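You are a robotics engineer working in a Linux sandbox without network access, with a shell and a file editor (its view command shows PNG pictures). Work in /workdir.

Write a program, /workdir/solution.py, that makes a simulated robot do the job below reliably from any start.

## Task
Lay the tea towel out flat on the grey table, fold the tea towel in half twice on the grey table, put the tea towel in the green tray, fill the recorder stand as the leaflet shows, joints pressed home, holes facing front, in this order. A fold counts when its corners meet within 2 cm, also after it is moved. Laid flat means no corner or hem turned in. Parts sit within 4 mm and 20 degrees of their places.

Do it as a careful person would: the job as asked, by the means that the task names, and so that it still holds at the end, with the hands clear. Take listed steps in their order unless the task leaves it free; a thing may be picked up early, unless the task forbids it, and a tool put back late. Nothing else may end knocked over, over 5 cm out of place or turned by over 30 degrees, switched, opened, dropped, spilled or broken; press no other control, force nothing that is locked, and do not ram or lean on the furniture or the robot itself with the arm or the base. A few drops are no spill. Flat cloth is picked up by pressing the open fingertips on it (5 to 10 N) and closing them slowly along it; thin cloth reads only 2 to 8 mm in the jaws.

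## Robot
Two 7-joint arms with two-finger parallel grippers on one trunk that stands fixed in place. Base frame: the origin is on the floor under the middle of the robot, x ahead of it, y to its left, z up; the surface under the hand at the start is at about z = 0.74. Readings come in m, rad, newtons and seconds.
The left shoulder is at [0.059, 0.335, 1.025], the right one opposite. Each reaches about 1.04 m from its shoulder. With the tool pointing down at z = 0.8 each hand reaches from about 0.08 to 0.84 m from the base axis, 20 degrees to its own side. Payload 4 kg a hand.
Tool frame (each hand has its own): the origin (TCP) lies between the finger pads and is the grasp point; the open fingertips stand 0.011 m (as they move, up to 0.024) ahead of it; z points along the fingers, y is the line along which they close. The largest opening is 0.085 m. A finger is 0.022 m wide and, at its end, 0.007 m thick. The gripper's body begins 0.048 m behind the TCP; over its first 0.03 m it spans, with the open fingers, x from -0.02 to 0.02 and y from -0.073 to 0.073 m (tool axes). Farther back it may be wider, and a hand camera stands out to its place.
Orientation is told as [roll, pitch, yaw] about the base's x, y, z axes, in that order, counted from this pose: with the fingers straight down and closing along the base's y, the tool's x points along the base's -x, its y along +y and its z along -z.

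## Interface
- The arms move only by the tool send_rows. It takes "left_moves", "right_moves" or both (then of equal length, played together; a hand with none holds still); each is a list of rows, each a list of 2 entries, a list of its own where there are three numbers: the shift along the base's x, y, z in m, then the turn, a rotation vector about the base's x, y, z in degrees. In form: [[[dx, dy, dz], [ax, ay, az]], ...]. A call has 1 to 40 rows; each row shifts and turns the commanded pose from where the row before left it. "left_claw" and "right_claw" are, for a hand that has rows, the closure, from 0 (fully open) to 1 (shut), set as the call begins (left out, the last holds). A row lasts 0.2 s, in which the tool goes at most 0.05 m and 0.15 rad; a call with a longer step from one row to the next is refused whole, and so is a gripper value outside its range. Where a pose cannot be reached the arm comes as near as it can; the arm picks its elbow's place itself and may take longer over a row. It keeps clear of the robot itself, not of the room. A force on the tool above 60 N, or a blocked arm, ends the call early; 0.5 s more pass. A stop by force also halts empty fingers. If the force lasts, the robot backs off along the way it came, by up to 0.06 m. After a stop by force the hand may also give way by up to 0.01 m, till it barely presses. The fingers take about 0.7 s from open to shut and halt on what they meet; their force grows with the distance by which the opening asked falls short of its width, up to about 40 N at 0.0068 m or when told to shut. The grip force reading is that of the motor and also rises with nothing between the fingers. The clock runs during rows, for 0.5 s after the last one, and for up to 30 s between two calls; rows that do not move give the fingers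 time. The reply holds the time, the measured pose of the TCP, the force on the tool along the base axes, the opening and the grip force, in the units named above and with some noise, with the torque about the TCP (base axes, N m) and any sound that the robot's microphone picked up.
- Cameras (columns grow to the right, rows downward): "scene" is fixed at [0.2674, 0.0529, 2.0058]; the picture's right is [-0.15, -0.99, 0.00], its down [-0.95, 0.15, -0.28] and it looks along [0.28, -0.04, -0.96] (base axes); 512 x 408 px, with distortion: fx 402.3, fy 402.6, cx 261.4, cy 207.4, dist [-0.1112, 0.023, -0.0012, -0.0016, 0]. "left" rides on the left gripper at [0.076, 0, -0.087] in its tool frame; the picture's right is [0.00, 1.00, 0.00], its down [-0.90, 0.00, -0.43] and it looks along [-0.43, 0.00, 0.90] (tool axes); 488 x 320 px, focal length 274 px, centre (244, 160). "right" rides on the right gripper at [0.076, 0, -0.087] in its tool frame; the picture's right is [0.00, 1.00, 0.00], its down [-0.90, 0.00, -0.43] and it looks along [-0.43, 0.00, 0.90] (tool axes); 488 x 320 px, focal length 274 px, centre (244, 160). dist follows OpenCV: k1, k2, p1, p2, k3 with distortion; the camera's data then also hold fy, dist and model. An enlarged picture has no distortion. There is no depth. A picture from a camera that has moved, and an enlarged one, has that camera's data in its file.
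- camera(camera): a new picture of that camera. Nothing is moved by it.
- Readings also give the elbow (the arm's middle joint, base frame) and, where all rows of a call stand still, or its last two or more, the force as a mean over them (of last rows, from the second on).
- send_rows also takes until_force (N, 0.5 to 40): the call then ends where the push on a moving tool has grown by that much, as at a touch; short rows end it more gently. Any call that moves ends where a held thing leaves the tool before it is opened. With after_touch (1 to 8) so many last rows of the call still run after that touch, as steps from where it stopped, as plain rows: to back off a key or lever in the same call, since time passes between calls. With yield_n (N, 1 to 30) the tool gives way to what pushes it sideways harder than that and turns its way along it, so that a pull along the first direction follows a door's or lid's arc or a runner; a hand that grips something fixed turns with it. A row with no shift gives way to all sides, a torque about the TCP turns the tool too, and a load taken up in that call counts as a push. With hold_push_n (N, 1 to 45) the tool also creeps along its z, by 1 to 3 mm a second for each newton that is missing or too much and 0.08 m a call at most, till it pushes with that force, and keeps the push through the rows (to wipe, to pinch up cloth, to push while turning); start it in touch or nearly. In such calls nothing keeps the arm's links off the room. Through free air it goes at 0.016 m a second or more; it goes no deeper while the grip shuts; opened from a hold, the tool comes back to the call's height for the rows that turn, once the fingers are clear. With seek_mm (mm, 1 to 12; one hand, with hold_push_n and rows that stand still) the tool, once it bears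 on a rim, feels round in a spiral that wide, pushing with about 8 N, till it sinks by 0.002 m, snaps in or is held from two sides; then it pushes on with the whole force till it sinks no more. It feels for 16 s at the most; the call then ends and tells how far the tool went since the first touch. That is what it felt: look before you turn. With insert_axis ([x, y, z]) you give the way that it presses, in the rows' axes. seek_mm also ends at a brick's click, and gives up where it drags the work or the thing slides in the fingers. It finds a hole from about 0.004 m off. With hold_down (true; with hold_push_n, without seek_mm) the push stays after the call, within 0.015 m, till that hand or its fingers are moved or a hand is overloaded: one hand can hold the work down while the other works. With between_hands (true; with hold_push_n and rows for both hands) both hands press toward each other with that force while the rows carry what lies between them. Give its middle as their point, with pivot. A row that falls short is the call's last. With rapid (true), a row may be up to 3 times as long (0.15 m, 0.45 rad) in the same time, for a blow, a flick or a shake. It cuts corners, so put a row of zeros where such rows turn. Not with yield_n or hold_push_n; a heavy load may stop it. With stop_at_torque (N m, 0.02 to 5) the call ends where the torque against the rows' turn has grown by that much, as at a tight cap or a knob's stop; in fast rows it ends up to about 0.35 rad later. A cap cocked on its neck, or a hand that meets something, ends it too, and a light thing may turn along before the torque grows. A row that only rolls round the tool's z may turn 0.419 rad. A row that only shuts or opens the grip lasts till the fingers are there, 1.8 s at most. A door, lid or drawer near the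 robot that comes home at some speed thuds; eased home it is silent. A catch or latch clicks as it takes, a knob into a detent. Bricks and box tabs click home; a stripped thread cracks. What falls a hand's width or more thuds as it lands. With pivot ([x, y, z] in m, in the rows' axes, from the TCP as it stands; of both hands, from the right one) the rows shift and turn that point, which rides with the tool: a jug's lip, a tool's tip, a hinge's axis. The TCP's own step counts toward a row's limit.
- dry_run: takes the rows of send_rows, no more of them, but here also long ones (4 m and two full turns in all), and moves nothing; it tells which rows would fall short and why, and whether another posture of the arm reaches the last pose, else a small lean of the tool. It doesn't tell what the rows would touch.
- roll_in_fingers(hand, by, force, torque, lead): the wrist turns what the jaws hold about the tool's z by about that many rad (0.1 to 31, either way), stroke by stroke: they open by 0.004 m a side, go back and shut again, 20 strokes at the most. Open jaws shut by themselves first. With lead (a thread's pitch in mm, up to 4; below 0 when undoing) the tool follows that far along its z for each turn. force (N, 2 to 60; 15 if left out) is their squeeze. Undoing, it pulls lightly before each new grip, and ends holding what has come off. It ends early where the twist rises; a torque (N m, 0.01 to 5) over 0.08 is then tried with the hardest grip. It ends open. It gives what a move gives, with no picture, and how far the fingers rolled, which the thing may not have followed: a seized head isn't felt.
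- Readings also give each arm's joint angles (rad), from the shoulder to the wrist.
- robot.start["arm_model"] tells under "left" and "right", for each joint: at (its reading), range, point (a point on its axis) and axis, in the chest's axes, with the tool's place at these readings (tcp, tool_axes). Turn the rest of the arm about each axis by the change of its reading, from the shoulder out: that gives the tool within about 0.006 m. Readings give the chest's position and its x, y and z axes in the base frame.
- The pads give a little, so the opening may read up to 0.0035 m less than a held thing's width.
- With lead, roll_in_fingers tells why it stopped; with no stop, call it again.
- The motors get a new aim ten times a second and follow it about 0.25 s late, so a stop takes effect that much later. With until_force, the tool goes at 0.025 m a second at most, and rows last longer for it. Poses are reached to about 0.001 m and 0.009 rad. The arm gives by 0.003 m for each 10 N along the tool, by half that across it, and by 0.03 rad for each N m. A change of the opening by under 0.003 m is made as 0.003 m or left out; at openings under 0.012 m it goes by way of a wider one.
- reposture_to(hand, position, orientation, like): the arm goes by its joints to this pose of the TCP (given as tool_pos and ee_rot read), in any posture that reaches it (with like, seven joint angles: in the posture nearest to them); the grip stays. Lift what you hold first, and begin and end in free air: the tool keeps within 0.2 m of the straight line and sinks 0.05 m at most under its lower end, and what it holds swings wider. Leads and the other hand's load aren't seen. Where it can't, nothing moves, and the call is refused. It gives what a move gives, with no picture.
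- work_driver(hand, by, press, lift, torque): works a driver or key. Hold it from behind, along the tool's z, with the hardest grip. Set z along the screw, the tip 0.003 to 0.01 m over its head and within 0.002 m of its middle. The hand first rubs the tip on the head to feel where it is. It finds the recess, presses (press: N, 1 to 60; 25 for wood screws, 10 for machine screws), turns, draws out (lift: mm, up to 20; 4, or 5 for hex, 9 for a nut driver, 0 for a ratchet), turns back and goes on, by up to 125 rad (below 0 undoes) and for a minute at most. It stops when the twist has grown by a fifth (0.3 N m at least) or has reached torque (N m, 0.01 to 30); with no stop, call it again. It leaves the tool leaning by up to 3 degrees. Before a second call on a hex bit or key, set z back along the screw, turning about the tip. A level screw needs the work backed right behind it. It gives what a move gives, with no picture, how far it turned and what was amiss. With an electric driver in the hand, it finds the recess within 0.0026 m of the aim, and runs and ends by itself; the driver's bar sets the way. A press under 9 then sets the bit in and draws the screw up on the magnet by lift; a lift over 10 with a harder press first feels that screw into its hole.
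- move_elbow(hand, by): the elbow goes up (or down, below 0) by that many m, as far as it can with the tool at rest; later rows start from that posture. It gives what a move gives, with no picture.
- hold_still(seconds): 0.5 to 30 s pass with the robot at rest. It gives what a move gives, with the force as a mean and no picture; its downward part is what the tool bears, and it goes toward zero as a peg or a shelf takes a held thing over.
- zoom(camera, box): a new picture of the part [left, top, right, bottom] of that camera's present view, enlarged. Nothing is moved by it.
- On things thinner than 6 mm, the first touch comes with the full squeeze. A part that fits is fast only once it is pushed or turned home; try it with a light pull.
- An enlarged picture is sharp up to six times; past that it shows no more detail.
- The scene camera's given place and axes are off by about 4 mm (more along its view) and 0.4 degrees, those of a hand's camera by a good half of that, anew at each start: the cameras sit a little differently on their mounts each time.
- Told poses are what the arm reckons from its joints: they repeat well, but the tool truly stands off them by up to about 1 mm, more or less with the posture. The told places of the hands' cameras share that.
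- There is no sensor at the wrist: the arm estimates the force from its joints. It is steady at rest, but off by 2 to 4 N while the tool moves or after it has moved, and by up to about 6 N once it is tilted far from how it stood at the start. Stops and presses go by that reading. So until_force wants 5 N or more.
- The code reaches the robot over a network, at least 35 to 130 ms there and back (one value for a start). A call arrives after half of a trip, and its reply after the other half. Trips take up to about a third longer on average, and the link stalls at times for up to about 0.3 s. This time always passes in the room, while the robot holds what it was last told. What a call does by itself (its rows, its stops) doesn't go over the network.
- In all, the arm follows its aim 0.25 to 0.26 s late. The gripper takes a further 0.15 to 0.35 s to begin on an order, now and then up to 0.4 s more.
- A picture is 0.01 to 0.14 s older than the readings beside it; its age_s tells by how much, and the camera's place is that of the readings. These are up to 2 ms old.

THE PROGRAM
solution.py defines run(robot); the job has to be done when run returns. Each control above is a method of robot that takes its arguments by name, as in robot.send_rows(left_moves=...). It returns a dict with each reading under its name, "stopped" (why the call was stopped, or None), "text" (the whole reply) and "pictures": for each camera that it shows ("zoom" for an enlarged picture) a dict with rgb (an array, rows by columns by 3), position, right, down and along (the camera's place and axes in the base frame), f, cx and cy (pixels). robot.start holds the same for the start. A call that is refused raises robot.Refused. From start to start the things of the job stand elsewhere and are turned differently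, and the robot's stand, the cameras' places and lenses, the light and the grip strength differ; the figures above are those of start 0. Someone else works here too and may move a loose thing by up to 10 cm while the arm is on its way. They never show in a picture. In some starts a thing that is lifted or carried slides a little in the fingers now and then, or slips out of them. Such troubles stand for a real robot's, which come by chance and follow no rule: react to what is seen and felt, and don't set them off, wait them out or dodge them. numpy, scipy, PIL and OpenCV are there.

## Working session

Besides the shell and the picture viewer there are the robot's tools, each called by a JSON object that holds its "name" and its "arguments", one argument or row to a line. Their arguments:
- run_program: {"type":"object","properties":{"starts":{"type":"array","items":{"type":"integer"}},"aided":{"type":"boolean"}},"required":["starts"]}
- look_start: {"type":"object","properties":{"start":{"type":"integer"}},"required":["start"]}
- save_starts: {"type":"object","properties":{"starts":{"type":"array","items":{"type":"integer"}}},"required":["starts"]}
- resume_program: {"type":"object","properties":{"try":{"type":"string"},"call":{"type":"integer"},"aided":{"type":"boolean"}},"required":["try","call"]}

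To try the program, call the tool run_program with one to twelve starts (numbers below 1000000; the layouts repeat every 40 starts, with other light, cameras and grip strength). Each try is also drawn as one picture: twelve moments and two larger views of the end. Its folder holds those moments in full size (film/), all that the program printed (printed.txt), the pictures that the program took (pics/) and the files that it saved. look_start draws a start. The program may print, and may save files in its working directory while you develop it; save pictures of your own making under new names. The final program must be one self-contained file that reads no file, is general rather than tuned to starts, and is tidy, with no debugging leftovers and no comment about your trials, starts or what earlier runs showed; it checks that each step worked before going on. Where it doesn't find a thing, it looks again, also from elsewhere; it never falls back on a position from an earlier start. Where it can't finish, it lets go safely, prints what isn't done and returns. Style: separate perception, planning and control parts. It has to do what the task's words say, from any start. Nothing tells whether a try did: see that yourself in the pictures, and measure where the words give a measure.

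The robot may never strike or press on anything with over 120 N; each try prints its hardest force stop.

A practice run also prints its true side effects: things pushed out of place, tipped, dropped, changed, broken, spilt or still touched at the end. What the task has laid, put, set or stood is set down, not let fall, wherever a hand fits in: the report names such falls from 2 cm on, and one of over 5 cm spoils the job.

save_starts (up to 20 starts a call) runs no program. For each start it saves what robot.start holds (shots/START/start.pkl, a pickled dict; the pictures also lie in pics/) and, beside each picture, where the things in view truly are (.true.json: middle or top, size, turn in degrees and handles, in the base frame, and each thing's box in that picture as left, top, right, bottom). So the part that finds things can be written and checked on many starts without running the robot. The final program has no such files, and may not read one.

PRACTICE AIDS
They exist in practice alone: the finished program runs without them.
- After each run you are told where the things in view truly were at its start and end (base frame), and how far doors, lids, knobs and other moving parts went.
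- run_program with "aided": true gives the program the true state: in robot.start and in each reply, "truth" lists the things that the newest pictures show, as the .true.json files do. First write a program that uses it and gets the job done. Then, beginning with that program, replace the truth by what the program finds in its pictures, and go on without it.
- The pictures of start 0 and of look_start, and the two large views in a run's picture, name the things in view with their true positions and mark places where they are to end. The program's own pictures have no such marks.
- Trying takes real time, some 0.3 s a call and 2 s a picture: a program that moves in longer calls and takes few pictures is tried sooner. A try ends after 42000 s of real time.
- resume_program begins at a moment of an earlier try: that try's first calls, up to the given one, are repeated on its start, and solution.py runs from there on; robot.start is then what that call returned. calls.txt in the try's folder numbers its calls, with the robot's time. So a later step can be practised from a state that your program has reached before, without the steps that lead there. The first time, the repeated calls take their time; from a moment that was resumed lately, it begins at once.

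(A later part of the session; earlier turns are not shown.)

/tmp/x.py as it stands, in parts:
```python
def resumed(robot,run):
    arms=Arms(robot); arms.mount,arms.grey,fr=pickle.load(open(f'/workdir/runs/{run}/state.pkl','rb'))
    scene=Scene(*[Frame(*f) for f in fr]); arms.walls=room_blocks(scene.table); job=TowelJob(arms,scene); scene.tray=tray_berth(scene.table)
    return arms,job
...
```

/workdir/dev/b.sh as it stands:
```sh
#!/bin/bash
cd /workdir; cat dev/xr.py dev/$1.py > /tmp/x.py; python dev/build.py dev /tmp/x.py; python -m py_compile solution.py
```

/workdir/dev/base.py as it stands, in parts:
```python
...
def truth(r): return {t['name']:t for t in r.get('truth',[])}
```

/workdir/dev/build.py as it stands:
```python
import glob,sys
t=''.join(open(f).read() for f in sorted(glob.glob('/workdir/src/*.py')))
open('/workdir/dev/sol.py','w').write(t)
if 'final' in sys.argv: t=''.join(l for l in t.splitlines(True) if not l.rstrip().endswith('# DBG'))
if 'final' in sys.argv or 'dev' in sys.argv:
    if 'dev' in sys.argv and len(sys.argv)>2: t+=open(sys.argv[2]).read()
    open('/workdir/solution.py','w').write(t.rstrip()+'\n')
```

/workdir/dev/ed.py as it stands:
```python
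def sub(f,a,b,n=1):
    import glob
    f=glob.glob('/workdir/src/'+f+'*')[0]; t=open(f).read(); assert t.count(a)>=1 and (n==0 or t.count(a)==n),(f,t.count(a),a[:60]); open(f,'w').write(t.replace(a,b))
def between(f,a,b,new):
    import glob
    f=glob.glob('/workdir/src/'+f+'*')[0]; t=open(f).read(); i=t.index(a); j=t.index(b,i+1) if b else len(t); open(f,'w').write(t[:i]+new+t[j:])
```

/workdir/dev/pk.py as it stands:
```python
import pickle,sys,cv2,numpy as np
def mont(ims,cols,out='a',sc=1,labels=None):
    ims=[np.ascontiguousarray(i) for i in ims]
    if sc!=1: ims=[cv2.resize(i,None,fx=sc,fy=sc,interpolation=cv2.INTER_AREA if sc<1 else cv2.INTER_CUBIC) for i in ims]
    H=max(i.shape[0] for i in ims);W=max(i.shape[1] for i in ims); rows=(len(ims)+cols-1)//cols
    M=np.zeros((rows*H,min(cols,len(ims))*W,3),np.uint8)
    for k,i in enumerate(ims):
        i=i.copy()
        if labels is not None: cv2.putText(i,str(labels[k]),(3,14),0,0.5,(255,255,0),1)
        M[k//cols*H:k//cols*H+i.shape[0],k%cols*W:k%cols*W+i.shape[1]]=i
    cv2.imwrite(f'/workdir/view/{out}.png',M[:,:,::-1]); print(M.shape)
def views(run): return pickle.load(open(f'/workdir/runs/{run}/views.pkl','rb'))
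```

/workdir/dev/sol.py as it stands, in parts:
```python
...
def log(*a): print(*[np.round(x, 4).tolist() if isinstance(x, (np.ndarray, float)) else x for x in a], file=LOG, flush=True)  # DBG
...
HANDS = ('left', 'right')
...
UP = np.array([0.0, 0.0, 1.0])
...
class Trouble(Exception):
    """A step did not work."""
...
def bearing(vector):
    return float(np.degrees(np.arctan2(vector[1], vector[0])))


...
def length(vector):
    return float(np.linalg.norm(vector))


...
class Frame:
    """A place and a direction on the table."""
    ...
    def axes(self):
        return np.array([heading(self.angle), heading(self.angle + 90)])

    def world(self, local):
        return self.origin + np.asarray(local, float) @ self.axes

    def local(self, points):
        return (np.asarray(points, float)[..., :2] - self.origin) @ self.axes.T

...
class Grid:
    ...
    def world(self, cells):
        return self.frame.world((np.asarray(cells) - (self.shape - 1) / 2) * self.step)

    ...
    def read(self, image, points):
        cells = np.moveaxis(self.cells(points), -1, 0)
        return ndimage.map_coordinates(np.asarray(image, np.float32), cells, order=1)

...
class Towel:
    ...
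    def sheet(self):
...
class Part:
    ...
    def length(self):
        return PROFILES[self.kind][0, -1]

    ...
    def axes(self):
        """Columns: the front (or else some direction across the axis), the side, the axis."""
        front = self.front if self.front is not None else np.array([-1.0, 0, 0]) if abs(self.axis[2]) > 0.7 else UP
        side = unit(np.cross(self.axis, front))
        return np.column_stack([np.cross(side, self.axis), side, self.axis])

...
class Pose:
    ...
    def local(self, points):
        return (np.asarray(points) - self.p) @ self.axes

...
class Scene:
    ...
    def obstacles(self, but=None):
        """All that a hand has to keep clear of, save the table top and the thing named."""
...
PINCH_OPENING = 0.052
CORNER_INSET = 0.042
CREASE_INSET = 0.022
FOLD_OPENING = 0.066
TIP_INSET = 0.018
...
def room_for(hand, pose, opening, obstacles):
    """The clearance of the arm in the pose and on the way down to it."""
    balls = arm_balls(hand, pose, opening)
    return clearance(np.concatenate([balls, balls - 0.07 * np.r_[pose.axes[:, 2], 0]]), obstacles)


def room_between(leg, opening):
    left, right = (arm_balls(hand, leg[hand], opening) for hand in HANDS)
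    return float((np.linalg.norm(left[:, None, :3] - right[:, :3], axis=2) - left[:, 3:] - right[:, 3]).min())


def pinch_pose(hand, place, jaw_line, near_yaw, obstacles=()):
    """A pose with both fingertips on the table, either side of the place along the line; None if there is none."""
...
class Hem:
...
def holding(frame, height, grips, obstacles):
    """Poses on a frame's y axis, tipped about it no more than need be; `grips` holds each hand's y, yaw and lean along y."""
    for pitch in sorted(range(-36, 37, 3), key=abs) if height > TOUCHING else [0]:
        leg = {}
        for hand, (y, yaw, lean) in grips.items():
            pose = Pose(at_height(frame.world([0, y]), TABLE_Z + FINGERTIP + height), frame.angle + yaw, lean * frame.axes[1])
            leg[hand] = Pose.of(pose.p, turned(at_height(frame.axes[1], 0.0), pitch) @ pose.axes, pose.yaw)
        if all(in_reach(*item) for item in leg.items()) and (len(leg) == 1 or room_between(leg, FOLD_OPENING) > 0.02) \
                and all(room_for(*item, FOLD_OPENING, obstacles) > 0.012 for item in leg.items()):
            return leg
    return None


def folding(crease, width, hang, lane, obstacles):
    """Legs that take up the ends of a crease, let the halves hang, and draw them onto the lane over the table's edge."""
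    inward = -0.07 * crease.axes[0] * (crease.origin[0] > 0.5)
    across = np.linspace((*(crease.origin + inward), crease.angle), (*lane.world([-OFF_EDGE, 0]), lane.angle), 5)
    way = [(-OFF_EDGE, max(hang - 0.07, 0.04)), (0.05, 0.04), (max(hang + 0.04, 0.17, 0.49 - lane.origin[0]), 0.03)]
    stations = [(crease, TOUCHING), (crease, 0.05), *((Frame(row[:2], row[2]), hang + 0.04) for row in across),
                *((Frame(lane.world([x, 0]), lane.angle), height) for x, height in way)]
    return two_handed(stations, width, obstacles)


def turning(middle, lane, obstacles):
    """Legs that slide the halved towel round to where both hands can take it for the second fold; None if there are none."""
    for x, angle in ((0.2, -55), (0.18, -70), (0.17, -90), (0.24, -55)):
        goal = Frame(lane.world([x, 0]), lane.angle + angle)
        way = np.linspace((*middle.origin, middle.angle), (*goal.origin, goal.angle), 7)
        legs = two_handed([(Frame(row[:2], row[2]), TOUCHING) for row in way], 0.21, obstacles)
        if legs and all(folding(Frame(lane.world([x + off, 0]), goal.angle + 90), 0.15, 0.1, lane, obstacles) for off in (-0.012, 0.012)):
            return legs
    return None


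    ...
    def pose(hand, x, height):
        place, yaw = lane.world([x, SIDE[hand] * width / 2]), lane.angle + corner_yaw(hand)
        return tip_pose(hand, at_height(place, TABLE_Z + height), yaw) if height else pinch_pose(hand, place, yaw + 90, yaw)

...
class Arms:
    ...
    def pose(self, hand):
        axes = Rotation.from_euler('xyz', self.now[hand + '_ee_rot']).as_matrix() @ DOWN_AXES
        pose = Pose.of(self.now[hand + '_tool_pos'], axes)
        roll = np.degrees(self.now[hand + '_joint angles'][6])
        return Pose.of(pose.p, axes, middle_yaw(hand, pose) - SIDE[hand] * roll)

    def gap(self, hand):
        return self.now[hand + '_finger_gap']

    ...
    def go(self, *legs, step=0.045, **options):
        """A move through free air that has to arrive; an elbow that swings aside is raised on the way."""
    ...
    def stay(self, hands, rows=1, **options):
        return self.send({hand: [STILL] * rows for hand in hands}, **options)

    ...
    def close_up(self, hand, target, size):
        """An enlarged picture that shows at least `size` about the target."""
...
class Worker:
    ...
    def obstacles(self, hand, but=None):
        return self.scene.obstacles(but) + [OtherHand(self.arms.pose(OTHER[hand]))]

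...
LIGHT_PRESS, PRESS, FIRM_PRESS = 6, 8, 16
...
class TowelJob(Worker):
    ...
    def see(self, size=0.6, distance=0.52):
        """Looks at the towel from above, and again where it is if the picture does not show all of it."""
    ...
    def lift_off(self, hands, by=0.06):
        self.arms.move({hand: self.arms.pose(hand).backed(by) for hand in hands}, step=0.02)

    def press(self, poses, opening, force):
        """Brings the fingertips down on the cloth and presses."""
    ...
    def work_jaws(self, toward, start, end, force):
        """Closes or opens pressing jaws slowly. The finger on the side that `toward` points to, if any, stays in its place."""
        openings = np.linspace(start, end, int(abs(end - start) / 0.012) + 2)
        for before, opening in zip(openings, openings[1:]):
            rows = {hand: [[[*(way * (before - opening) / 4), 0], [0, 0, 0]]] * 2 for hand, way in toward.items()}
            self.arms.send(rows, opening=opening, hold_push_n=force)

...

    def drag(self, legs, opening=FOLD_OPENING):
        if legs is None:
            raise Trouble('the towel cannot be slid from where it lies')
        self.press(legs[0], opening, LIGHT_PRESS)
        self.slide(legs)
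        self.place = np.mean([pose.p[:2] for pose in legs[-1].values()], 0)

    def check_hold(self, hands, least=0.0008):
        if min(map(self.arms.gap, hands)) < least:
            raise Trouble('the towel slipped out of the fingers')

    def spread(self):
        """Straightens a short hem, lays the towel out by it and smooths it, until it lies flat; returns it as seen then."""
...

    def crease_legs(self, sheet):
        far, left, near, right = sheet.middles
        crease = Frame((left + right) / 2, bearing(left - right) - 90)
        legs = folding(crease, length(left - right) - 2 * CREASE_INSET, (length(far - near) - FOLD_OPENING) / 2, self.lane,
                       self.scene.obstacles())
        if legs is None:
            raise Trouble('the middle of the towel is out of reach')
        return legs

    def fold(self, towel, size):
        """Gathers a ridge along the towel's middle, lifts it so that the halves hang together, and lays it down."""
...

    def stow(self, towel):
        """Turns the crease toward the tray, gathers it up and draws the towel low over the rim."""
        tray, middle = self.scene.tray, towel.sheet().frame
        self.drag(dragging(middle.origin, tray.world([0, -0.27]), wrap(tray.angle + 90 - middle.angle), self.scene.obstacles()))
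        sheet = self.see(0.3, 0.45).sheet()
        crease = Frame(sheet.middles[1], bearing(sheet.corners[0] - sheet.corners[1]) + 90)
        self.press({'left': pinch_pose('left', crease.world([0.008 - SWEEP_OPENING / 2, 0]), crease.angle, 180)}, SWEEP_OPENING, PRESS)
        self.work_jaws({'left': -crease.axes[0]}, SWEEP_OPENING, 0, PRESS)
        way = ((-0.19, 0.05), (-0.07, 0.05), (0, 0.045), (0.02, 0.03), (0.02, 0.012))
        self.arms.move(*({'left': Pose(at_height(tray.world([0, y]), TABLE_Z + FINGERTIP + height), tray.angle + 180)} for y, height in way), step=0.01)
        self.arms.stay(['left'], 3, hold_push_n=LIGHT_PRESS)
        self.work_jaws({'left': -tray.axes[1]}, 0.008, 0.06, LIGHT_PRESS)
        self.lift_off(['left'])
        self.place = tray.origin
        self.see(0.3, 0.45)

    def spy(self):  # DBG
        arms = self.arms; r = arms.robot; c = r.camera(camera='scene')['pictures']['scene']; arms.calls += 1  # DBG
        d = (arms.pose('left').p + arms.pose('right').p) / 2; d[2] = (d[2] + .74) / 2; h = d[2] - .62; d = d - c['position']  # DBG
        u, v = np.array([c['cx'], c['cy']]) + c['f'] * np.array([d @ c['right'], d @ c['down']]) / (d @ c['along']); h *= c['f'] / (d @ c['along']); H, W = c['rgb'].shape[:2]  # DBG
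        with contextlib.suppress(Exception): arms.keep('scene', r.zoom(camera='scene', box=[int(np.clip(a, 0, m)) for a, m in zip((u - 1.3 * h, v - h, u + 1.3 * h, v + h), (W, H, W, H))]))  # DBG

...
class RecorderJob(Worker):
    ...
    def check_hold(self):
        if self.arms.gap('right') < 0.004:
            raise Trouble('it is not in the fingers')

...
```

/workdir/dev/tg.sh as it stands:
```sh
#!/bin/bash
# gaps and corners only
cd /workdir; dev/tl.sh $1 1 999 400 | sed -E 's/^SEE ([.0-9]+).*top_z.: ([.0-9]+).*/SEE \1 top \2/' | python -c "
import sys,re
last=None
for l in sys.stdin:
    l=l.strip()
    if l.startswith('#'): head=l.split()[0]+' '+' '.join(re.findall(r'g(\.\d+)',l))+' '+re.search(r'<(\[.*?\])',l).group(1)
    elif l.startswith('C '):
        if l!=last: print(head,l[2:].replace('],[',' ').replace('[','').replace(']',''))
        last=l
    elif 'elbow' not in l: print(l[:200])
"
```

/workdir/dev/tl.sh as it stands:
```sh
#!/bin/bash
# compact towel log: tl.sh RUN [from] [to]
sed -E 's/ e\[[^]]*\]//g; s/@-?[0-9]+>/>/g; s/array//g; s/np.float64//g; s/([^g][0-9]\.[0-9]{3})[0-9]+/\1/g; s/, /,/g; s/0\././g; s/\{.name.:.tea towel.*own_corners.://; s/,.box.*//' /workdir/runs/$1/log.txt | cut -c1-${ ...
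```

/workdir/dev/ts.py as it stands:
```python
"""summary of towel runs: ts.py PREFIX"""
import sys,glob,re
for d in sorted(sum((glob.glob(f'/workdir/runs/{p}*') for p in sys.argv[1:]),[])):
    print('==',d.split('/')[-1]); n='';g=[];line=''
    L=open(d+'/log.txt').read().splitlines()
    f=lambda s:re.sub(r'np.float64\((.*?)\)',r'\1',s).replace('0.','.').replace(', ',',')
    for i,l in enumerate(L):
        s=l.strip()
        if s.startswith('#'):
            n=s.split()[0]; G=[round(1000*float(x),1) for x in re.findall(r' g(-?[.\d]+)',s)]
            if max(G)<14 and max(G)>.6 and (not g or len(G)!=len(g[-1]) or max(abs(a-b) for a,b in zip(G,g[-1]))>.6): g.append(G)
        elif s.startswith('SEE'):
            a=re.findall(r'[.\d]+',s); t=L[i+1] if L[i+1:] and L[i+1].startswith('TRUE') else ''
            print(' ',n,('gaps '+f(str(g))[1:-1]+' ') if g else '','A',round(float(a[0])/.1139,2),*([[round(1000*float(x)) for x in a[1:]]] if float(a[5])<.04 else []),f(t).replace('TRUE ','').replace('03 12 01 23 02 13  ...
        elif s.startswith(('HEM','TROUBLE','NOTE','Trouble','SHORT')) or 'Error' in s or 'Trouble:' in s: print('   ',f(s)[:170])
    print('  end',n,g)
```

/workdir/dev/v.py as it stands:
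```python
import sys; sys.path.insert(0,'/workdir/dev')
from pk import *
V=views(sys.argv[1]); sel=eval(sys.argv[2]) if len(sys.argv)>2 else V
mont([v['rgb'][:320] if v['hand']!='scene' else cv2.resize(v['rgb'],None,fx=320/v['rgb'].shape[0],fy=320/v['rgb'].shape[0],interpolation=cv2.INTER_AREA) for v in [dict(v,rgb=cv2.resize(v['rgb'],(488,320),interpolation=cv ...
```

{"name": "resume_program", "arguments": {
  "try": "036_start36",
  "call": 51,
  "aided": true
}}

```text
start 36: the program ran to its end; ended at 485 s after 174 calls; force stops 0; side effects: none; picture: runs/059_start36/film.png
truly, at the start (base frame, m): tea towel middle [0.486, 0.074, 0.757], its own corners [[0.389, 0.022, 0.755], [0.453, 0.073, 0.741], [0.649, 0.028, 0.761], [0.46, 0.207, 0.741]], 30% lying open; grey table top [0.593, 0.044, 0.74], turned -87.0 degrees; towel tray top [0.472, 0.345, 0.744], turned -96.0 degrees; recorder stand middle [0.474, -0.141, 0.765], turned -117.0 degrees; cleaning rod middle [0.668, -0.444, 0.855], turned -98.0 degrees; cream foot joint middle [0.485, -0.354, 0.781], turned -98.0 degrees; red foot joint middle [0.431, -0.485, 0.754], turned 161.0 degrees; blue foot joint middle [0.422, -0.345, 0.781], turned -98.0 degrees; cream middle joint middle [0.538, -0.431, 0.835], turned -98.0 degrees; cream head joint middle [0.612, -0.373, 0.811], turned -98.0 degrees; red middle joint middle [0.602, -0.44, 0.835], turned -98.0 degrees; red head joint middle [0.548, -0.364, 0.811], turned -98.0 degrees; blue middle joint middle [0.675, -0.382, 0.835], turned -98.0 degrees; blue head joint middle [0.475, -0.422, 0.811], turned -98.0 degrees; drying board middle [0.543, -0.397, 0.759], turned -98.0 degrees; green tray middle [0.472, 0.345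, 0.755], turned -96.0 degrees
truly, at the end (base frame, m): tea towel middle [0.425, 0.518, 0.751], its own corners [[0.32, 0.449, 0.745], [0.364, 0.43, 0.748], [0.357, 0.431, 0.745], [0.348, 0.447, 0.747]], 25% lying open; grey table top [0.593, 0.044, 0.74], turned -87.0 degrees; towel tray top [0.413, 0.512, 0.744], turned -87.0 degrees; recorder stand middle [0.474, -0.141, 0.765], turned -117.0 degrees; cleaning rod middle [0.668, -0.444, 0.855], turned -98.0 degrees; cream foot joint middle [0.485, -0.354, 0.781], turned -98.0 degrees; red foot joint middle [0.431, -0.485, 0.754], turned 161.0 degrees; blue foot joint middle [0.422, -0.345, 0.781], turned -98.0 degrees; cream middle joint middle [0.538, -0.431, 0.835], turned -98.0 degrees; cream head joint middle [0.612, -0.373, 0.811], turned -98.0 degrees; red middle joint middle [0.602, -0.44, 0.835], turned -98.0 degrees; red head joint middle [0.548, -0.364, 0.811], turned -98.0 degrees; blue middle joint middle [0.675, -0.382, 0.835], turned -98.0 degrees; blue head joint middle [0.475, -0.422, 0.811], turned -98.0 degrees; drying board middle [0.543, -0.397, 0.759], turned -98.0 degrees; green tray middle [0.413, 0.512, 0.755], turned -87.0 degrees
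```

```bash
cd /workdir; python dev/ts.py 059; python dev/v.py 059_start36 'V' 6 .6
```

```text
== 059_start36
  #2  A 0.46 [248, 161, 229, 308, 27] open .47 top .792 [387,237,108,288,331,288]
    HEM None .2901 x .402 3 [(250,.85,.73,.002),(124,.46,.43,.002)] True True off [2,4]
  #13  A 0.45 [261, 178, 215, 302, 28] open .47 top .793 [383,225,108,291,321,290]
    HEM straightened .2937 x .3937 5 [(241,.83,.78,.0),(132,.45,.43,.0)] True True off [2,4]
  #40 gaps [7.3,6.5],[2.5,2.7],[2.7,2.0],[9.5,1.0]  A 0.98 [275, 386, 295, 393, 8] open .96 top .753 [389,380,293,275,486,470]
    HEM laid .2462 x .3809 2 [(221,.8,.64,.002),(138,.73,.5,.004)] True True off [1,31]
  #54  A 0.99 [288, 389, 291, 388, 4] open .99 top .747 [394,392,290,289,493,482]
  #69  A 0.87 [289, 337, 294, 339, 4] open .86 top .757 [341,341,293,289,453,443]
  #94 gaps [3.5,3.2]  A 0.48 [294, 194, 295, 176, 5] open .48 top .768 [16,4,294,292,296,290]
  #103  A 0.48 [193, 295, 175, 296, 4] open .49 top .766 [17,4,293,292,295,290]
  #118  A 0.43 [193, 268, 170, 267, 10] open .44 top .768 [16,5,263,264,266,261]
  #143 gaps [9.2,5.3]  A 0.24 [190, 150, 204, 130, 22] open .25 top .779 [27,5,38,19,41,17]
  #151  A 0.24 [126, 192, 152, 204, 23] open .25 top .778 [27,4,37,18,41,15]
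  #173 gaps [12.5],[6.7]  A 0.23 [128, 191, 142, 206, 23] open .25 top .78 [28,7,48,18,41,23]
  end #173 []
(960, 1758, 3)
```

View /workdir/view/a.png

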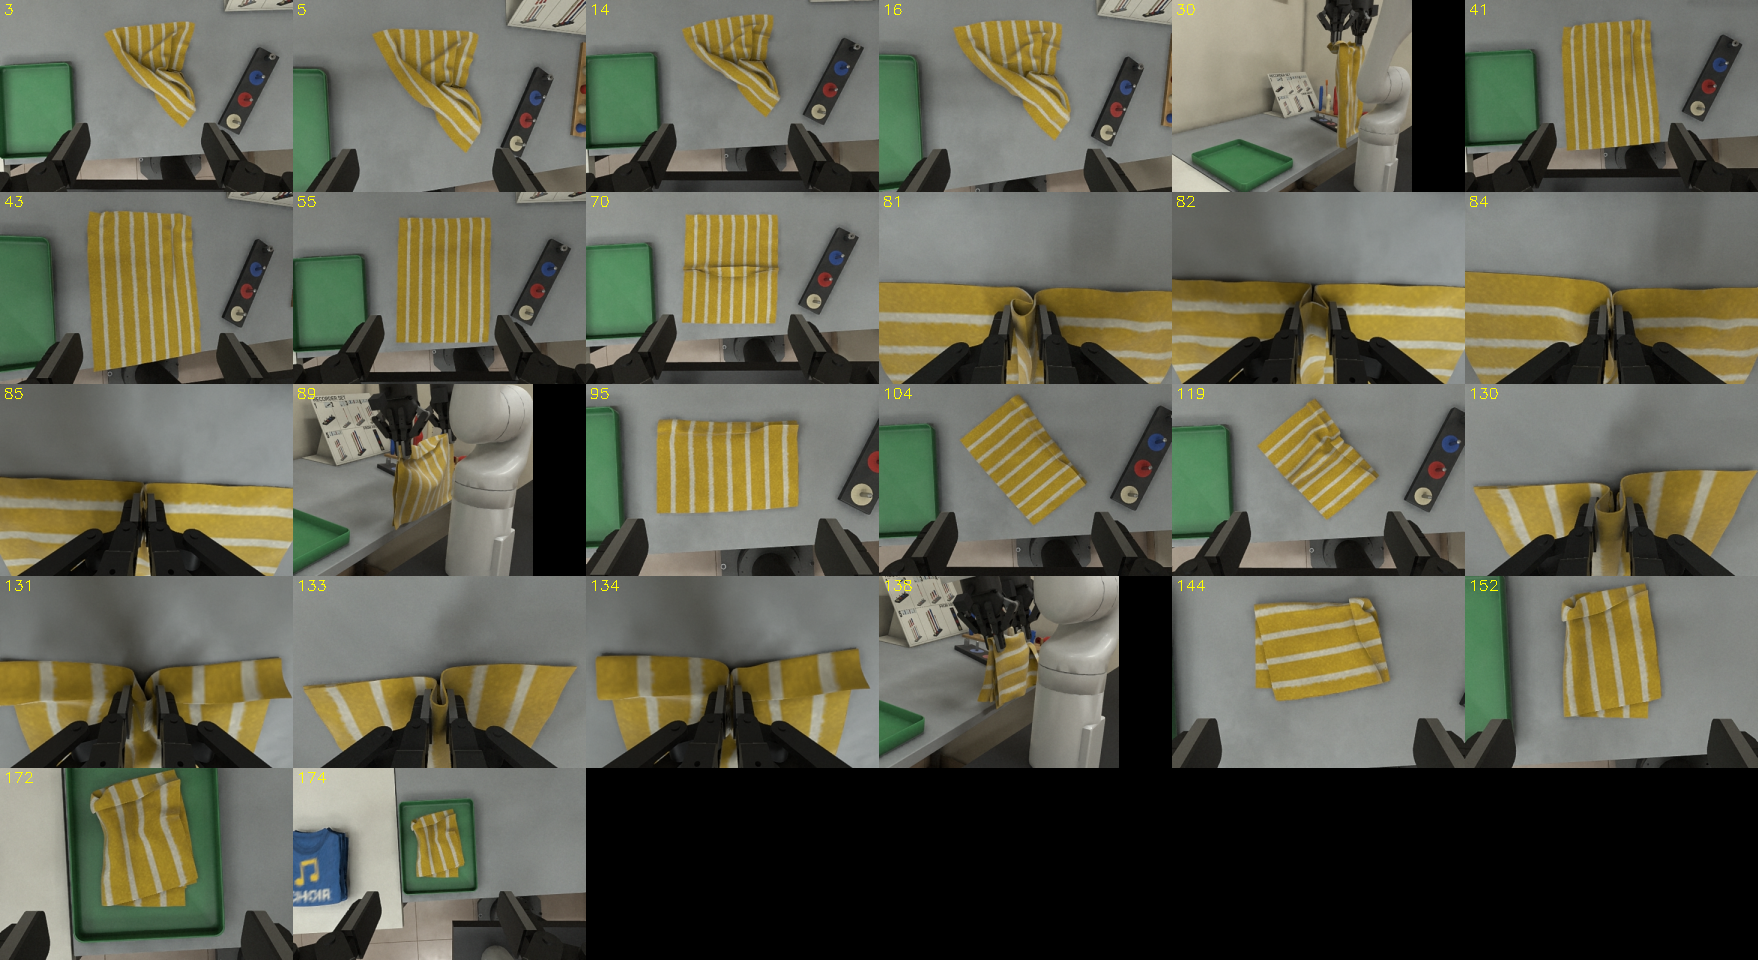

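```bash
cd /workdir; dev/tg.sh 059_start36 | awk -F'[# ]' '/^#/ && ($2>=58 && $2<=93 || $2>=108 && $2<=142)' | cut -c1-120
```

```text
#59 .0673 .068 [.483,.282,.758] 287,311,3 288,21,4 678,12,1 681,300,2,.748
#60 .0568 .0568 [.484,.281,.761] 293,313,3 296,19,3 677,11,1 680,300,2,.753
#61 .046 .0465 [.484,.281,.762] 298,314,3 301,18,3 672,10,1 674,301,2,.756
#62 .0367 .0352 [.484,.281,.764] 304,314,3 306,19,3 665,10,1 670,302,2,.759
#63 .0255 .026 [.484,.281,.765] 311,316,3 310,21,3 661,11,1 663,302,2,.758
#64 .016 .0168 [.483,.281,.765] 316,317,2 315,23,3 657,13,1 657,304,2,.757
#65 .0155 .016 [.482,.282,.773] 314,315,3 312,22,4 653,14,1 655,303,2,.757
#75 .0548 .0555 [.485,.284,.761] 320,317,3 318,22,3 651,14,1 651,304,2,.758
#76 .0415 .0432 [.485,.284,.763] 327,317,3 325,22,3 643,12,1 645,305,2,.769
#77 .0325 .0315 [.486,.284,.764] 332,317,3 330,23,3 638,13,1 641,304,2,.771
#78 .0192 .0192 [.485,.284,.765] 340,319,2 336,24,3 632,12,1 634,306,2,.773
#79 .0187 .0187 [.483,.284,.765] 337,317,3 336,23,4 631,12,1 632,306,2,.773
#80 .0187 .0187 [.481,.285,.773] 334,314,3 334,21,4 630,11,1 636,302,2,.78
#83 .0035 .0032 [.482,.285,.773] 340,324,2 333,29,3 627,16,1 629,306,2,.779
#86 .0035 .0032 [.238,.284,.938] 220,319,27 225,26,24 241,22,22 228,309,28,.943
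#87 .0035 .0032 [.239,.284,.938] 224,319,27 235,27,23 247,22,21 239,310,27,.943
#90 .0035 .0032 [.483,.297,.792] 342,329,3 357,35,5 356,33,1 358,325,1,.798
#91 .0395 .04 [.483,.297,.792] 342,329,3 356,35,5 355,33,1 358,325,1,.778
#92 .0395 .04 [.482,.297,.852] 342,329,3 356,35,5 355,33,1 358,325,1,.768
#108 .0673 .0675 [.424,.229,.759] 523,343,3 308,146,5 305,145,1 530,328,1,.762
#109 .0565 .0568 [.425,.229,.762] 519,341,3 312,148,5 310,147,1 527,326,1,.763
#110 .0455 .0465 [.426,.228,.764] 514,337,3 317,150,5 315,149,1 523,323,1,.764
#111 .0365 .0375 [.426,.228,.765] 511,335,3 321,154,5 319,153,1 519,321,1,.764
#112 .0253 .0267 [.426,.228,.766] 506,330,4 326,157,5 323,156,1 514,316,1,.768
#113 .016 .0173 [.426,.228,.766] 502,327,3 329,161,5 327,160,1 511,313,1,.769
#114 .0152 .0155 [.424,.23,.775] 506,325,3 326,157,5 324,156,1 515,311,1,.778
#115 .0655 .066 [.423,.230,.775] 510,335,4 319,153,5 316,152,1 519,322,1,.768
#122 .0665 .066 [.429,.226,.761] 511,336,4 319,153,5 316,152,1 520,322,1,.769
#123 .0675 .0673 [.429,.225,.760] 511,336,3 319,154,5 317,153,1 520,323,1,.768
#124 .0548 .0555 [.431,.224,.762] 506,333,3 327,157,5 324,155,1 516,320,1,.771
#125 .0415 .0435 [.432,.224,.765] 500,329,3 333,160,5 330,158,1 510,316,1,.775
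#126 .0325 .0325 [.431,.224,.766] 497,325,3 337,161,5 334,159,1 506,312,1,.775
#127 .02 .0192 [.430,.223,.767] 491,321,4 339,165,5 337,163,1 501,308,1,.777
#128 .0195 .0187 [.428,.225,.767] 491,322,4 338,167,5 336,165,1 501,309,1,.778
#129 .0195 .0187 [.426,.227,.773] 493,320,4 336,163,5 333,161,1 502,306,1,.78
#132 .0092 .0053 [.426,.227,.774] 492,314,4 338,155,5 335,153,1 501,300,1,.781
#135 .0095 .0047 [.242,.229,.902] 247,264,35 219,226,25 223,227,17 233,240,32,.911
#136 .0095 .0047 [.242,.229,.902] 256,263,37 227,226,24 231,228,16 240,241,32,.911
#139 .0095 .0047 [.486,.243,.791] 397,272,1 379,239,5 376,236,1 393,245,3,.799
#140 .0405 .04 [.486,.243,.792] 396,272,1 378,239,5 376,236,1 393,245,3,.792
#141 .0405 .04 [.484,.252,.852] 396,272,1 377,239,5 376,236,1 393,245,3,.779
```

```bash
cd /workdir; cat > dev/tr.py <<'E'
"""corners in the frame of the two TCPs: tr.py RUN from to  -> (across,along) per corner"""
import sys,re,glob,numpy as np
L=open(glob.glob(f'/workdir/runs/{sys.argv[1]}*')[0]+'/log.txt').read().splitlines(); last=None
R=list(map(int,sys.argv[2:]))
for a,b in zip(L,L[1:]):
    m=re.match(r' +#(\d+)',a)
    if not m or not any(lo<=int(m[1])<=hi for lo,hi in zip(R[::2],R[1::2])) or ' C [' not in b: continue
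    P={h:np.array(eval(p))*1000 for h,p in re.findall(r'([lr])<(\[.*?\])',a)}
    if len(P)<2: continue
    C=np.array(eval(b.split('C',1)[1])[:4]); u=(P['l']-P['r'])[:2]; w=np.linalg.norm(u); u/=w; v=np.array([u[1],-u[0]]); d=C[:,:2]-P['l'][:2]
    print(m[1],*[f'{float(g)*1000:.0f}' for g in re.findall(r' g([-.\d]+)',a)],f'w{w:.0f} a{np.degrees(np.arctan2(v[1],v[0])):.1f} z{P["l"][2]-740:.0f} |',*[f'{x@v:.0f},{x@u:.0f}'+(f',{z}' if z>9 or z<0 else '') for x,z in zip(d,C[:,2])],'top',round(eval(b.split('C',1)[1])[4]*1000-740))
E
python dev/tr.py 059 58 59 64 65 74 90 107 108 113 113 122 139; echo; python dev/tr.py 053 9 10 15 15 22 23 27 36;  echo; python dev/tr.py 054 9 10 15 15 22 23 27 36
```

```text
58 66 66 w245 a-0.0 z21 | -195,28 -195,-262 197,-272 199,17 top 7
59 67 68 w244 a-0.0 z19 | -196,29 -195,-261 195,-270 198,18 top 8
64 16 17 w241 a0.2 z26 | -168,36 -170,-258 172,-269 173,22 top 17
65 16 16 w245 a-0.3 z34 | -168,32 -169,-261 172,-268 173,21 top 17
74 67 67 w247 a-0.1 z18 | -170,30 -171,-263 170,-270 171,19 top 17
75 55 56 w245 a-0.3 z21 | -165,32 -166,-263 167,-270 166,20 top 18
76 42 43 w245 a-0.4 z24 | -159,31 -159,-264 159,-272 160,21 top 29
77 32 32 w245 a-0.5 z25 | -154,31 -154,-263 154,-270 155,21 top 31
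78 19 19 w245 a-0.4 z26 | -146,33 -148,-262 148,-271 148,23 top 33
79 19 19 w247 a-0.2 z26 | -147,32 -147,-262 148,-272 148,22 top 33
80 19 19 w249 a-0.3 z34 | -148,28 -147,-265 150,-274 154,17 top 40
83 4 3 w249 a-0.4 z33 | -142,38 -147,-257 147,-268 147,22 top 39
86 4 3 w244 a2.9 z198 | -17,36,27 -27,-257,24 -11,-262,22 -10,25,28 top 203
87 4 3 w243 a2.9 z198 | -14,36,27 -17,-256,23 -5,-262,21 1,26,27 top 203
90 4 3 w244 a3.0 z53 | -139,39 -140,-256 -141,-258 -124,34 top 58
107 66 66 w140 a38.1 z21 | 147,27 -144,8 -146,8 144,12 top 25
108 67 68 w139 a38.8 z19 | 147,27 -144,8 -146,9 144,11 top 22
113 16 17 w137 a39.9 z27 | 121,27 -118,10 -120,11 119,10 top 29
122 66 66 w137 a38.9 z21 | 133,34 -131,12 -134,13 131,17 top 29
123 68 67 w136 a39.3 z20 | 133,34 -131,15 -133,15 131,18 top 28
124 55 56 w134 a39.7 z23 | 126,36 -124,15 -127,15 126,19 top 31
125 42 44 w133 a40.1 z25 | 119,36 -117,14 -121,15 119,20 top 35
126 32 32 w134 a40.9 z26 | 116,33 -112,14 -116,15 114,18 top 35
127 20 19 w134 a41.1 z27 | 110,33 -108,16 -110,15 109,17 top 37
128 20 19 w137 a40.4 z28 | 110,33 -107,14 -110,14 109,16 top 38
129 20 19 w140 a38.7 z34 | 110,31 -111,6 -115,7 108,14 top 40
132 9 5 w139 a38.9 z34 | 105,26 -114,-1 -118,-1 103,10 top 41
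135 10 5 w134 a2.4 z162 | 6,34,35 -23,-3,25 -19,-2,17 -9,11,32 top 171
136 10 5 w134 a2.5 z162 | 15,33,37 -15,-3,24 -11,-1,16 -2,12,32 top 171
139 10 5 w133 a3.4 z52 | -88,34 -108,2 -111,-1 -93,7 top 59

9 64 65 w149 a37.5 z22 | 153,26 -139,18 -148,15 146,24 top 9
10 65 66 w148 a38.4 z20 | 152,25 -137,18 -147,16 145,23 top 10
15 16 16 w146 a38.8 z27 | 128,28 -112,23 -121,21 121,26 top 26
22 64 64 w149 a38.2 z22 | 125,24 -124,15 -133,13 118,23 top 33
23 65 65 w148 a38.6 z20 | 126,24 -124,16 -133,14 118,22 top 33
27 21 20 w145 a39.4 z26 | 104,26 -103,18 -112,15 96,25 top 44
28 5 4 w145 a39.5 z26 | 103,22 -100,15 -112,12 98,20 top 44
31 4 4 w150 a2.4 z166 | 16,29,40 -18,22,44 -7,16,25 -2,25,39 top 183
32 4 4 w145 a3.1 z173 | 13,27,46 -12,19,50 -4,13,31 -0,23,46 top 190
33 4 4 w145 a3.2 z173 | 9,27,46 -19,19,50 -10,12,31 -5,22,46 top 190
36 4 4 w145 a2.9 z53 | -82,30 -91,20 -101,17 -82,26 top 71

9 64 65 w149 a38.5 z22 | 151,23 -141,20 -151,18 143,21 top 9
10 65 66 w148 a39.4 z20 | 150,23 -141,20 -150,18 143,22 top 12
15 16 16 w146 a40.1 z27 | 126,25 -118,20 -131,16 120,23 top 30
22 54 55 w146 a40.0 z22 | 123,28 -120,23 -134,18 119,24 top 37
23 43 44 w146 a40.2 z24 | 118,27 -114,22 -129,18 114,23 top 37
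27 4 4 w149 a2.6 z166 | 11,26,40 -53,-15,75 -20,31,29 -7,21,38 top 183
28 4 4 w146 a3.2 z172 | 20,23,47 -46,-12,80 -4,30,35 1,19,44 top 190
29 4 4 w146 a3.2 z172 | 14,24,46 -50,-14,80 -23,28,36 -6,19,44 top 190
32 4 5 w142 a3.0 z35 | -91,30 -88,-7 -116,31 -92,24 top 53
35 4 4 w141 a3.0 z35 | -91,29 -87,-6 -116,30 -92,24 top 52
36 4 4 w144 a2.9 z41 | -83,30 -82,-6 -110,32 -86,24 top 58
```

```bash
cd /workdir; python - <<'E'
import sys; sys.path.insert(0,'dev')
from pk import *
V={v['call']:v for v in views('059_start36')}
mont([V[k]['rgb'][125:265,164:324] for k in (81,82,130,133)],4,sc=3)
E
```

```text
(420, 1920, 3)
```

View /workdir/view/a.png

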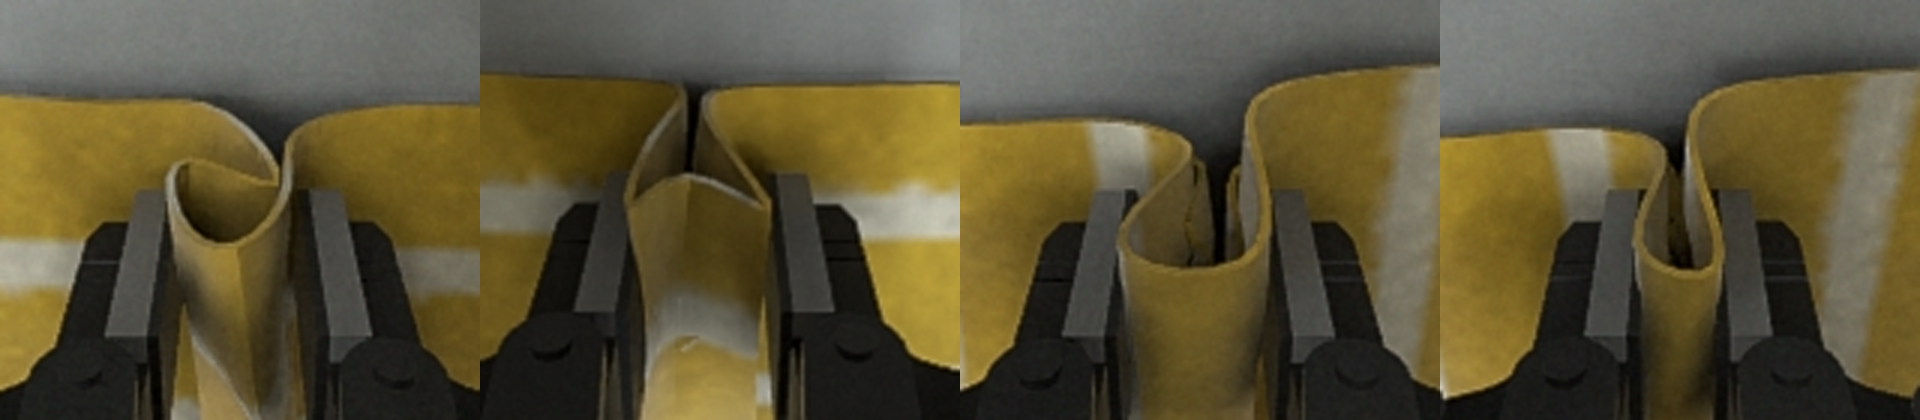

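```bash
cd /workdir; cat > dev/x4.py <<'E'
def test(robot):
    arms,job=resumed(robot,'036_start36'); L=job.lane; job.place=L.world([.22,0]); arms.watch=0
    job.see(); o=.052; Z={'left':np.zeros(2)}
    for ax,places in ((0,zip((.11,.055,0,-.055,-.11),(0,.006,-.003,.003,-.006))),(1,zip((.16,.11,.06,-.06,-.11),(0,.006,-.003,.003,-.006)))):
      for at,off in places:
        C=np.array(arms.truth['tea towel']['own_corners'])[:,:2]; F=Frame(C.mean(0),bearing(C[2]+C[3]-C[0]-C[1]))
        p=pinch_pose('left',F.world([off,at] if ax==0 else [at,off]),F.angle+90*ax,225)
        job.press({'left':p},o,9); true=F.local(arms.pose('left').p)[ax]; tops=[]
        for g in (.048,.042,.03,.02,.013,0):
            arms.stay(['left'],2,opening=g,hold_push_n=9); tops.append((round(arms.gap('left')*1000,1),round(arms.truth['tea towel']['top_z']*1000-740)))
            if g in(.03,0): arms.close_up('left',arms.pose('left').p-.01*UP,.05)
        log('NOTE',ax,round(true*1000,1),round(1000*length(C[2]+C[3]-C[0]-C[1])/2),round(1000*length(C[0]+C[3]-C[2]-C[1])/2),tops)
        for g in (.02,.04,o): arms.stay(['left'],1,opening=g,hold_push_n=9)
        job.lift_off(['left'],.08)
E
dev/b.sh x4; sed -n 104,107p runs/059_start36/calls.txt
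```

```text
104 213.5 s send_rows
105 217.6 s send_rows
106 217.6 s zoom
107 223.9 s send_rows
```

{"name": "resume_program", "arguments": {
  "try": "059_start36",
  "call": 106,
  "aided": true
}}

```text
start 36: the program ran to its end; ended at 436 s after 153 calls; force stops 0; side effects: none; picture: runs/060_start36/film.png
truly, at the start (base frame, m): tea towel middle [0.486, 0.074, 0.757], its own corners [[0.389, 0.022, 0.755], [0.453, 0.073, 0.741], [0.649, 0.028, 0.761], [0.46, 0.207, 0.741]], 30% lying open; grey table top [0.593, 0.044, 0.74], turned -87.0 degrees; towel tray top [0.472, 0.345, 0.744], turned -96.0 degrees; recorder stand middle [0.474, -0.141, 0.765], turned -117.0 degrees; cleaning rod middle [0.668, -0.444, 0.855], turned -98.0 degrees; cream foot joint middle [0.485, -0.354, 0.781], turned -98.0 degrees; red foot joint middle [0.431, -0.485, 0.754], turned 161.0 degrees; blue foot joint middle [0.422, -0.345, 0.781], turned -98.0 degrees; cream middle joint middle [0.538, -0.431, 0.835], turned -98.0 degrees; cream head joint middle [0.612, -0.373, 0.811], turned -98.0 degrees; red middle joint middle [0.602, -0.44, 0.835], turned -98.0 degrees; red head joint middle [0.548, -0.364, 0.811], turned -98.0 degrees; blue middle joint middle [0.675, -0.382, 0.835], turned -98.0 degrees; blue head joint middle [0.475, -0.422, 0.811], turned -98.0 degrees; drying board middle [0.543, -0.397, 0.759], turned -98.0 degrees; green tray middle [0.472, 0.345, 0.755], turned -96.0 degrees
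truly, at the end (base frame, m): tea towel middle [0.485, 0.164, 0.744], its own corners [[0.293, 0.29, 0.743], [0.307, 0.032, 0.744], [0.673, 0.034, 0.741], [0.661, 0.302, 0.741]], 86% lying open; grey table top [0.593, 0.044, 0.74], turned -87.0 degrees; towel tray top [0.413, 0.511, 0.744], turned -87.0 degrees; recorder stand middle [0.474, -0.141, 0.765], turned -117.0 degrees; cleaning rod middle [0.668, -0.444, 0.855], turned -98.0 degrees; cream foot joint middle [0.485, -0.354, 0.781], turned -98.0 degrees; red foot joint middle [0.431, -0.485, 0.754], turned 161.0 degrees; blue foot joint middle [0.422, -0.345, 0.781], turned -98.0 degrees; cream middle joint middle [0.538, -0.431, 0.835], turned -98.0 degrees; cream head joint middle [0.612, -0.373, 0.811], turned -98.0 degrees; red middle joint middle [0.602, -0.44, 0.835], turned -98.0 degrees; red head joint middle [0.548, -0.364, 0.811], turned -98.0 degrees; blue middle joint middle [0.675, -0.382, 0.835], turned -98.0 degrees; blue head joint middle [0.475, -0.422, 0.811], turned -98.0 degrees; green tray middle [0.413, 0.511, 0.755], turned -87.0 degrees; drying board middle [0.543, -0.397, 0.759], turned -98.0 degrees
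```

```bash
cd /workdir; python dev/ts.py 060; python dev/v.py 060_start36 'V[1::2]+V[2::2]' 10 .38
```

```text
== 060_start36
  #2  A 0.99 [288, 389, 291, 388, 4] open .99 top .747 [394,392,290,289,493,482]
    NOTE 0 -.3 393 290 [(47.5,7),(41.5,10),(29.5,16),(2.0,17),(12.5,17),(2.5,18)]
    NOTE 0 6.4 389 287 [(48.5,11),(41.5,14),(3.0,18),(2.5,27),(12.0,33),(2.7,27)]
    NOTE 0 -1.6 354 287 [(48.0,28),(42.5,29),(3.0,30),(17.5,31),(12.5,32),(2.7,38)]
    NOTE 0 3.0 351 287 [(48.0,25),(42.0,28),(28.8,30),(19.2,32),(12.5,32),(2.0,32)]
    NOTE 0 -5.6 347 288 [(48.0,28),(42.0,28),(29.5,28),(2.0,32),(12.7,32),(6.7,32)]
    NOTE 1 -1.1 336 289 [(48.0,32),(42.0,32),(29.5,33),(2.0,33),(12.5,32),(2.5,31)]
    NOTE 1 5.4 345 283 [(48.0,33),(42.0,33),(3.0,32),(2.0,31),(12.7,31),(9.5,31)]
    NOTE 1 -2.6 351 279 [(47.5,33),(42.0,33),(29.5,33),(19.5,31),(12.7,31),(8.5,30)]
    NOTE 1 2.6 353 278 [(47.3,32),(41.5,33),(29.5,33),(19.5,34),(12.5,34),(7.5,32)]
    NOTE 1 -6.9 362 266 [(47.5,30),(42.5,30),(3.5,30),(17.5,31),(12.7,31),(4.7,38)]
  end #153 [[12.5], [2.5], [12.0], [2.7], [12.5], [2.7], [12.5], [2.0], [12.7], [6.7], [12.5], [2.5], [12.7], [9.5], [12.7], [8.5], [12.5], [7.5], [12.7], [4.7]]
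(244, 1850, 3)
```

View /workdir/view/a.png

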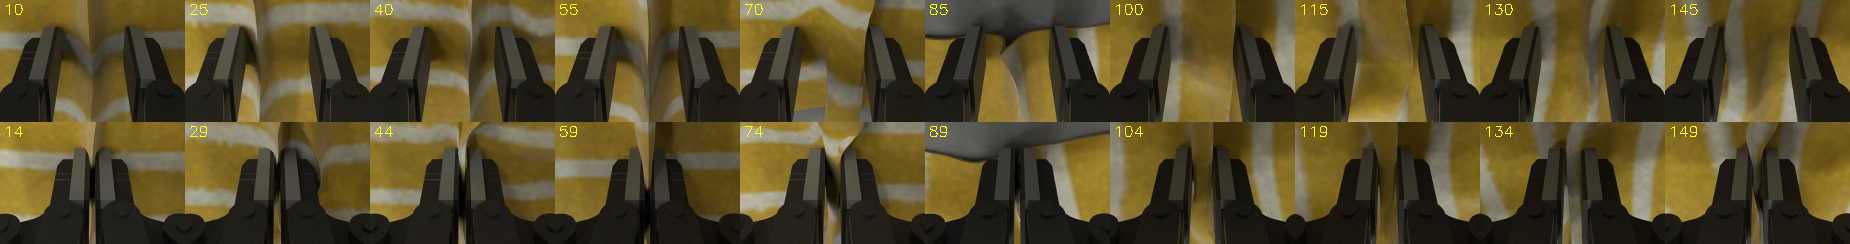

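```bash
cd /workdir; python - <<'E'
import sys; sys.path.insert(0,'dev')
from ed import *
sub('60_','FOLD_OPENING = 0.066','FOLD_OPENING = 0.044\nDRAG_OPENING = 0.066\nRIDGE_HEIGHT = 0.016')
sub('60_','CORNER_INSET = 0.042','CORNER_INSET = 0.045')
sub('60_','room_between(leg, FOLD_OPENING)','room_between(leg, DRAG_OPENING)')
sub('60_','room_for(*item, FOLD_OPENING,','room_for(*item, DRAG_OPENING,')
sub('60_','0.15, 0.1, lane','0.15, 0.13, lane')
sub('60_','hang + 0.04) for row','hang + 0.025) for row')
sub('80_','opening=FOLD_OPENING):','opening=DRAG_OPENING):')
between('80_','    def crease_legs','    def stow(','''    def fold(self, sheet):
        """Pinches both ends of the towel's middle line, lifts it so that the halves hang together, and lays it down."""
        far, left, near, right = sheet.middles
        crease, hang = Frame((left + right) / 2, bearing(left - right) - 90), length(far - near) / 2 - RIDGE_HEIGHT
        legs = folding(crease, length(left - right) - 2 * CREASE_INSET, hang, self.lane, self.scene.obstacles())
        if legs is None:
            raise Trouble('the middle of the towel is out of reach')
        self.press(legs[0], FOLD_OPENING, FIRM_PRESS)
        self.work_jaws(dict.fromkeys(HANDS, np.zeros(2)), FOLD_OPENING, 0.014, FIRM_PRESS)
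        for hand in HANDS: self.arms.close_up(hand, self.arms.pose(hand).p - .01 * UP, .08)  # DBG
        self.arms.stay(HANDS, 3, hold_push_n=LIGHT_PRESS)
        self.arms.stay(HANDS, 2, opening=0, hold_push_n=LIGHT_PRESS)
        for hand in HANDS: self.arms.close_up(hand, self.arms.pose(hand).p - .01 * UP, .08)  # DBG
        self.lift_off(HANDS, 0.02)
        self.arms.go(*legs[1:7], step=0.02)
        self.arms.stay(HANDS, 3)
        self.spy()  # DBG
        self.check_hold(HANDS)
        self.arms.go(*legs[7:], step=0.015)
        self.arms.stay(HANDS, opening=0.04)
        self.lift_off(HANDS)
        self.place = (legs[-1]['left'].p + legs[-1]['right'].p)[:2] / 2 - hang / 2 * self.lane.axes[0]

    def fold_twice(self, towel):
        self.fold(towel.sheet())
        self.drag(turning(self.see(0.4).sheet().frame, self.lane, self.scene.obstacles()))
        self.fold(self.see(0.5).sheet())
        return self.see(0.3, 0.45)

''')
E
cat > dev/x4.py <<'E'
def test(robot):
    arms,job=resumed(robot,'036_start36'); L=job.lane; job.place=L.world([.22,0]); arms.watch=1
    job.stow(job.fold_twice(job.spread()))
E
dev/b.sh x4
```

```text
(no output)
```

{"name": "resume_program", "arguments": {
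  "try": "059_start36",
  "call": 106,
  "aided": true
}}

```text
start 36: the program ran to its end; ended at 419 s after 92 calls; force stops 0; side effects: none; picture: runs/061_start36/film.png
truly, at the start (base frame, m): tea towel middle [0.486, 0.074, 0.757], its own corners [[0.389, 0.022, 0.755], [0.453, 0.073, 0.741], [0.649, 0.028, 0.761], [0.46, 0.207, 0.741]], 30% lying open; grey table top [0.593, 0.044, 0.74], turned -87.0 degrees; towel tray top [0.472, 0.345, 0.744], turned -96.0 degrees; recorder stand middle [0.474, -0.141, 0.765], turned -117.0 degrees; cleaning rod middle [0.668, -0.444, 0.855], turned -98.0 degrees; cream foot joint middle [0.485, -0.354, 0.781], turned -98.0 degrees; red foot joint middle [0.431, -0.485, 0.754], turned 161.0 degrees; blue foot joint middle [0.422, -0.345, 0.781], turned -98.0 degrees; cream middle joint middle [0.538, -0.431, 0.835], turned -98.0 degrees; cream head joint middle [0.612, -0.373, 0.811], turned -98.0 degrees; red middle joint middle [0.602, -0.44, 0.835], turned -98.0 degrees; red head joint middle [0.548, -0.364, 0.811], turned -98.0 degrees; blue middle joint middle [0.675, -0.382, 0.835], turned -98.0 degrees; blue head joint middle [0.475, -0.422, 0.811], turned -98.0 degrees; drying board middle [0.543, -0.397, 0.759], turned -98.0 degrees; green tray middle [0.472, 0.345, 0.755], turned -96.0 degrees
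truly, at the end (base frame, m): tea towel middle [0.435, 0.489, 0.754], its own corners [[0.306, 0.456, 0.745], [0.342, 0.434, 0.745], [0.476, 0.381, 0.804], [0.447, 0.37, 0.761]], 29% lying open; grey table top [0.593, 0.044, 0.74], turned -87.0 degrees; towel tray top [0.413, 0.511, 0.744], turned -87.0 degrees; recorder stand middle [0.474, -0.141, 0.765], turned -117.0 degrees; cleaning rod middle [0.668, -0.444, 0.855], turned -98.0 degrees; cream foot joint middle [0.485, -0.354, 0.781], turned -98.0 degrees; red foot joint middle [0.431, -0.485, 0.754], turned 161.0 degrees; blue foot joint middle [0.422, -0.345, 0.781], turned -98.0 degrees; cream middle joint middle [0.538, -0.431, 0.835], turned -98.0 degrees; cream head joint middle [0.612, -0.373, 0.811], turned -98.0 degrees; red middle joint middle [0.602, -0.44, 0.835], turned -98.0 degrees; red head joint middle [0.548, -0.364, 0.811], turned -98.0 degrees; blue middle joint middle [0.675, -0.382, 0.835], turned -98.0 degrees; blue head joint middle [0.475, -0.422, 0.811], turned -98.0 degrees; drying board middle [0.543, -0.397, 0.759], turned -98.0 degrees; green tray middle [0.413, 0.511, 0.755], turned -87.0 degrees
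```

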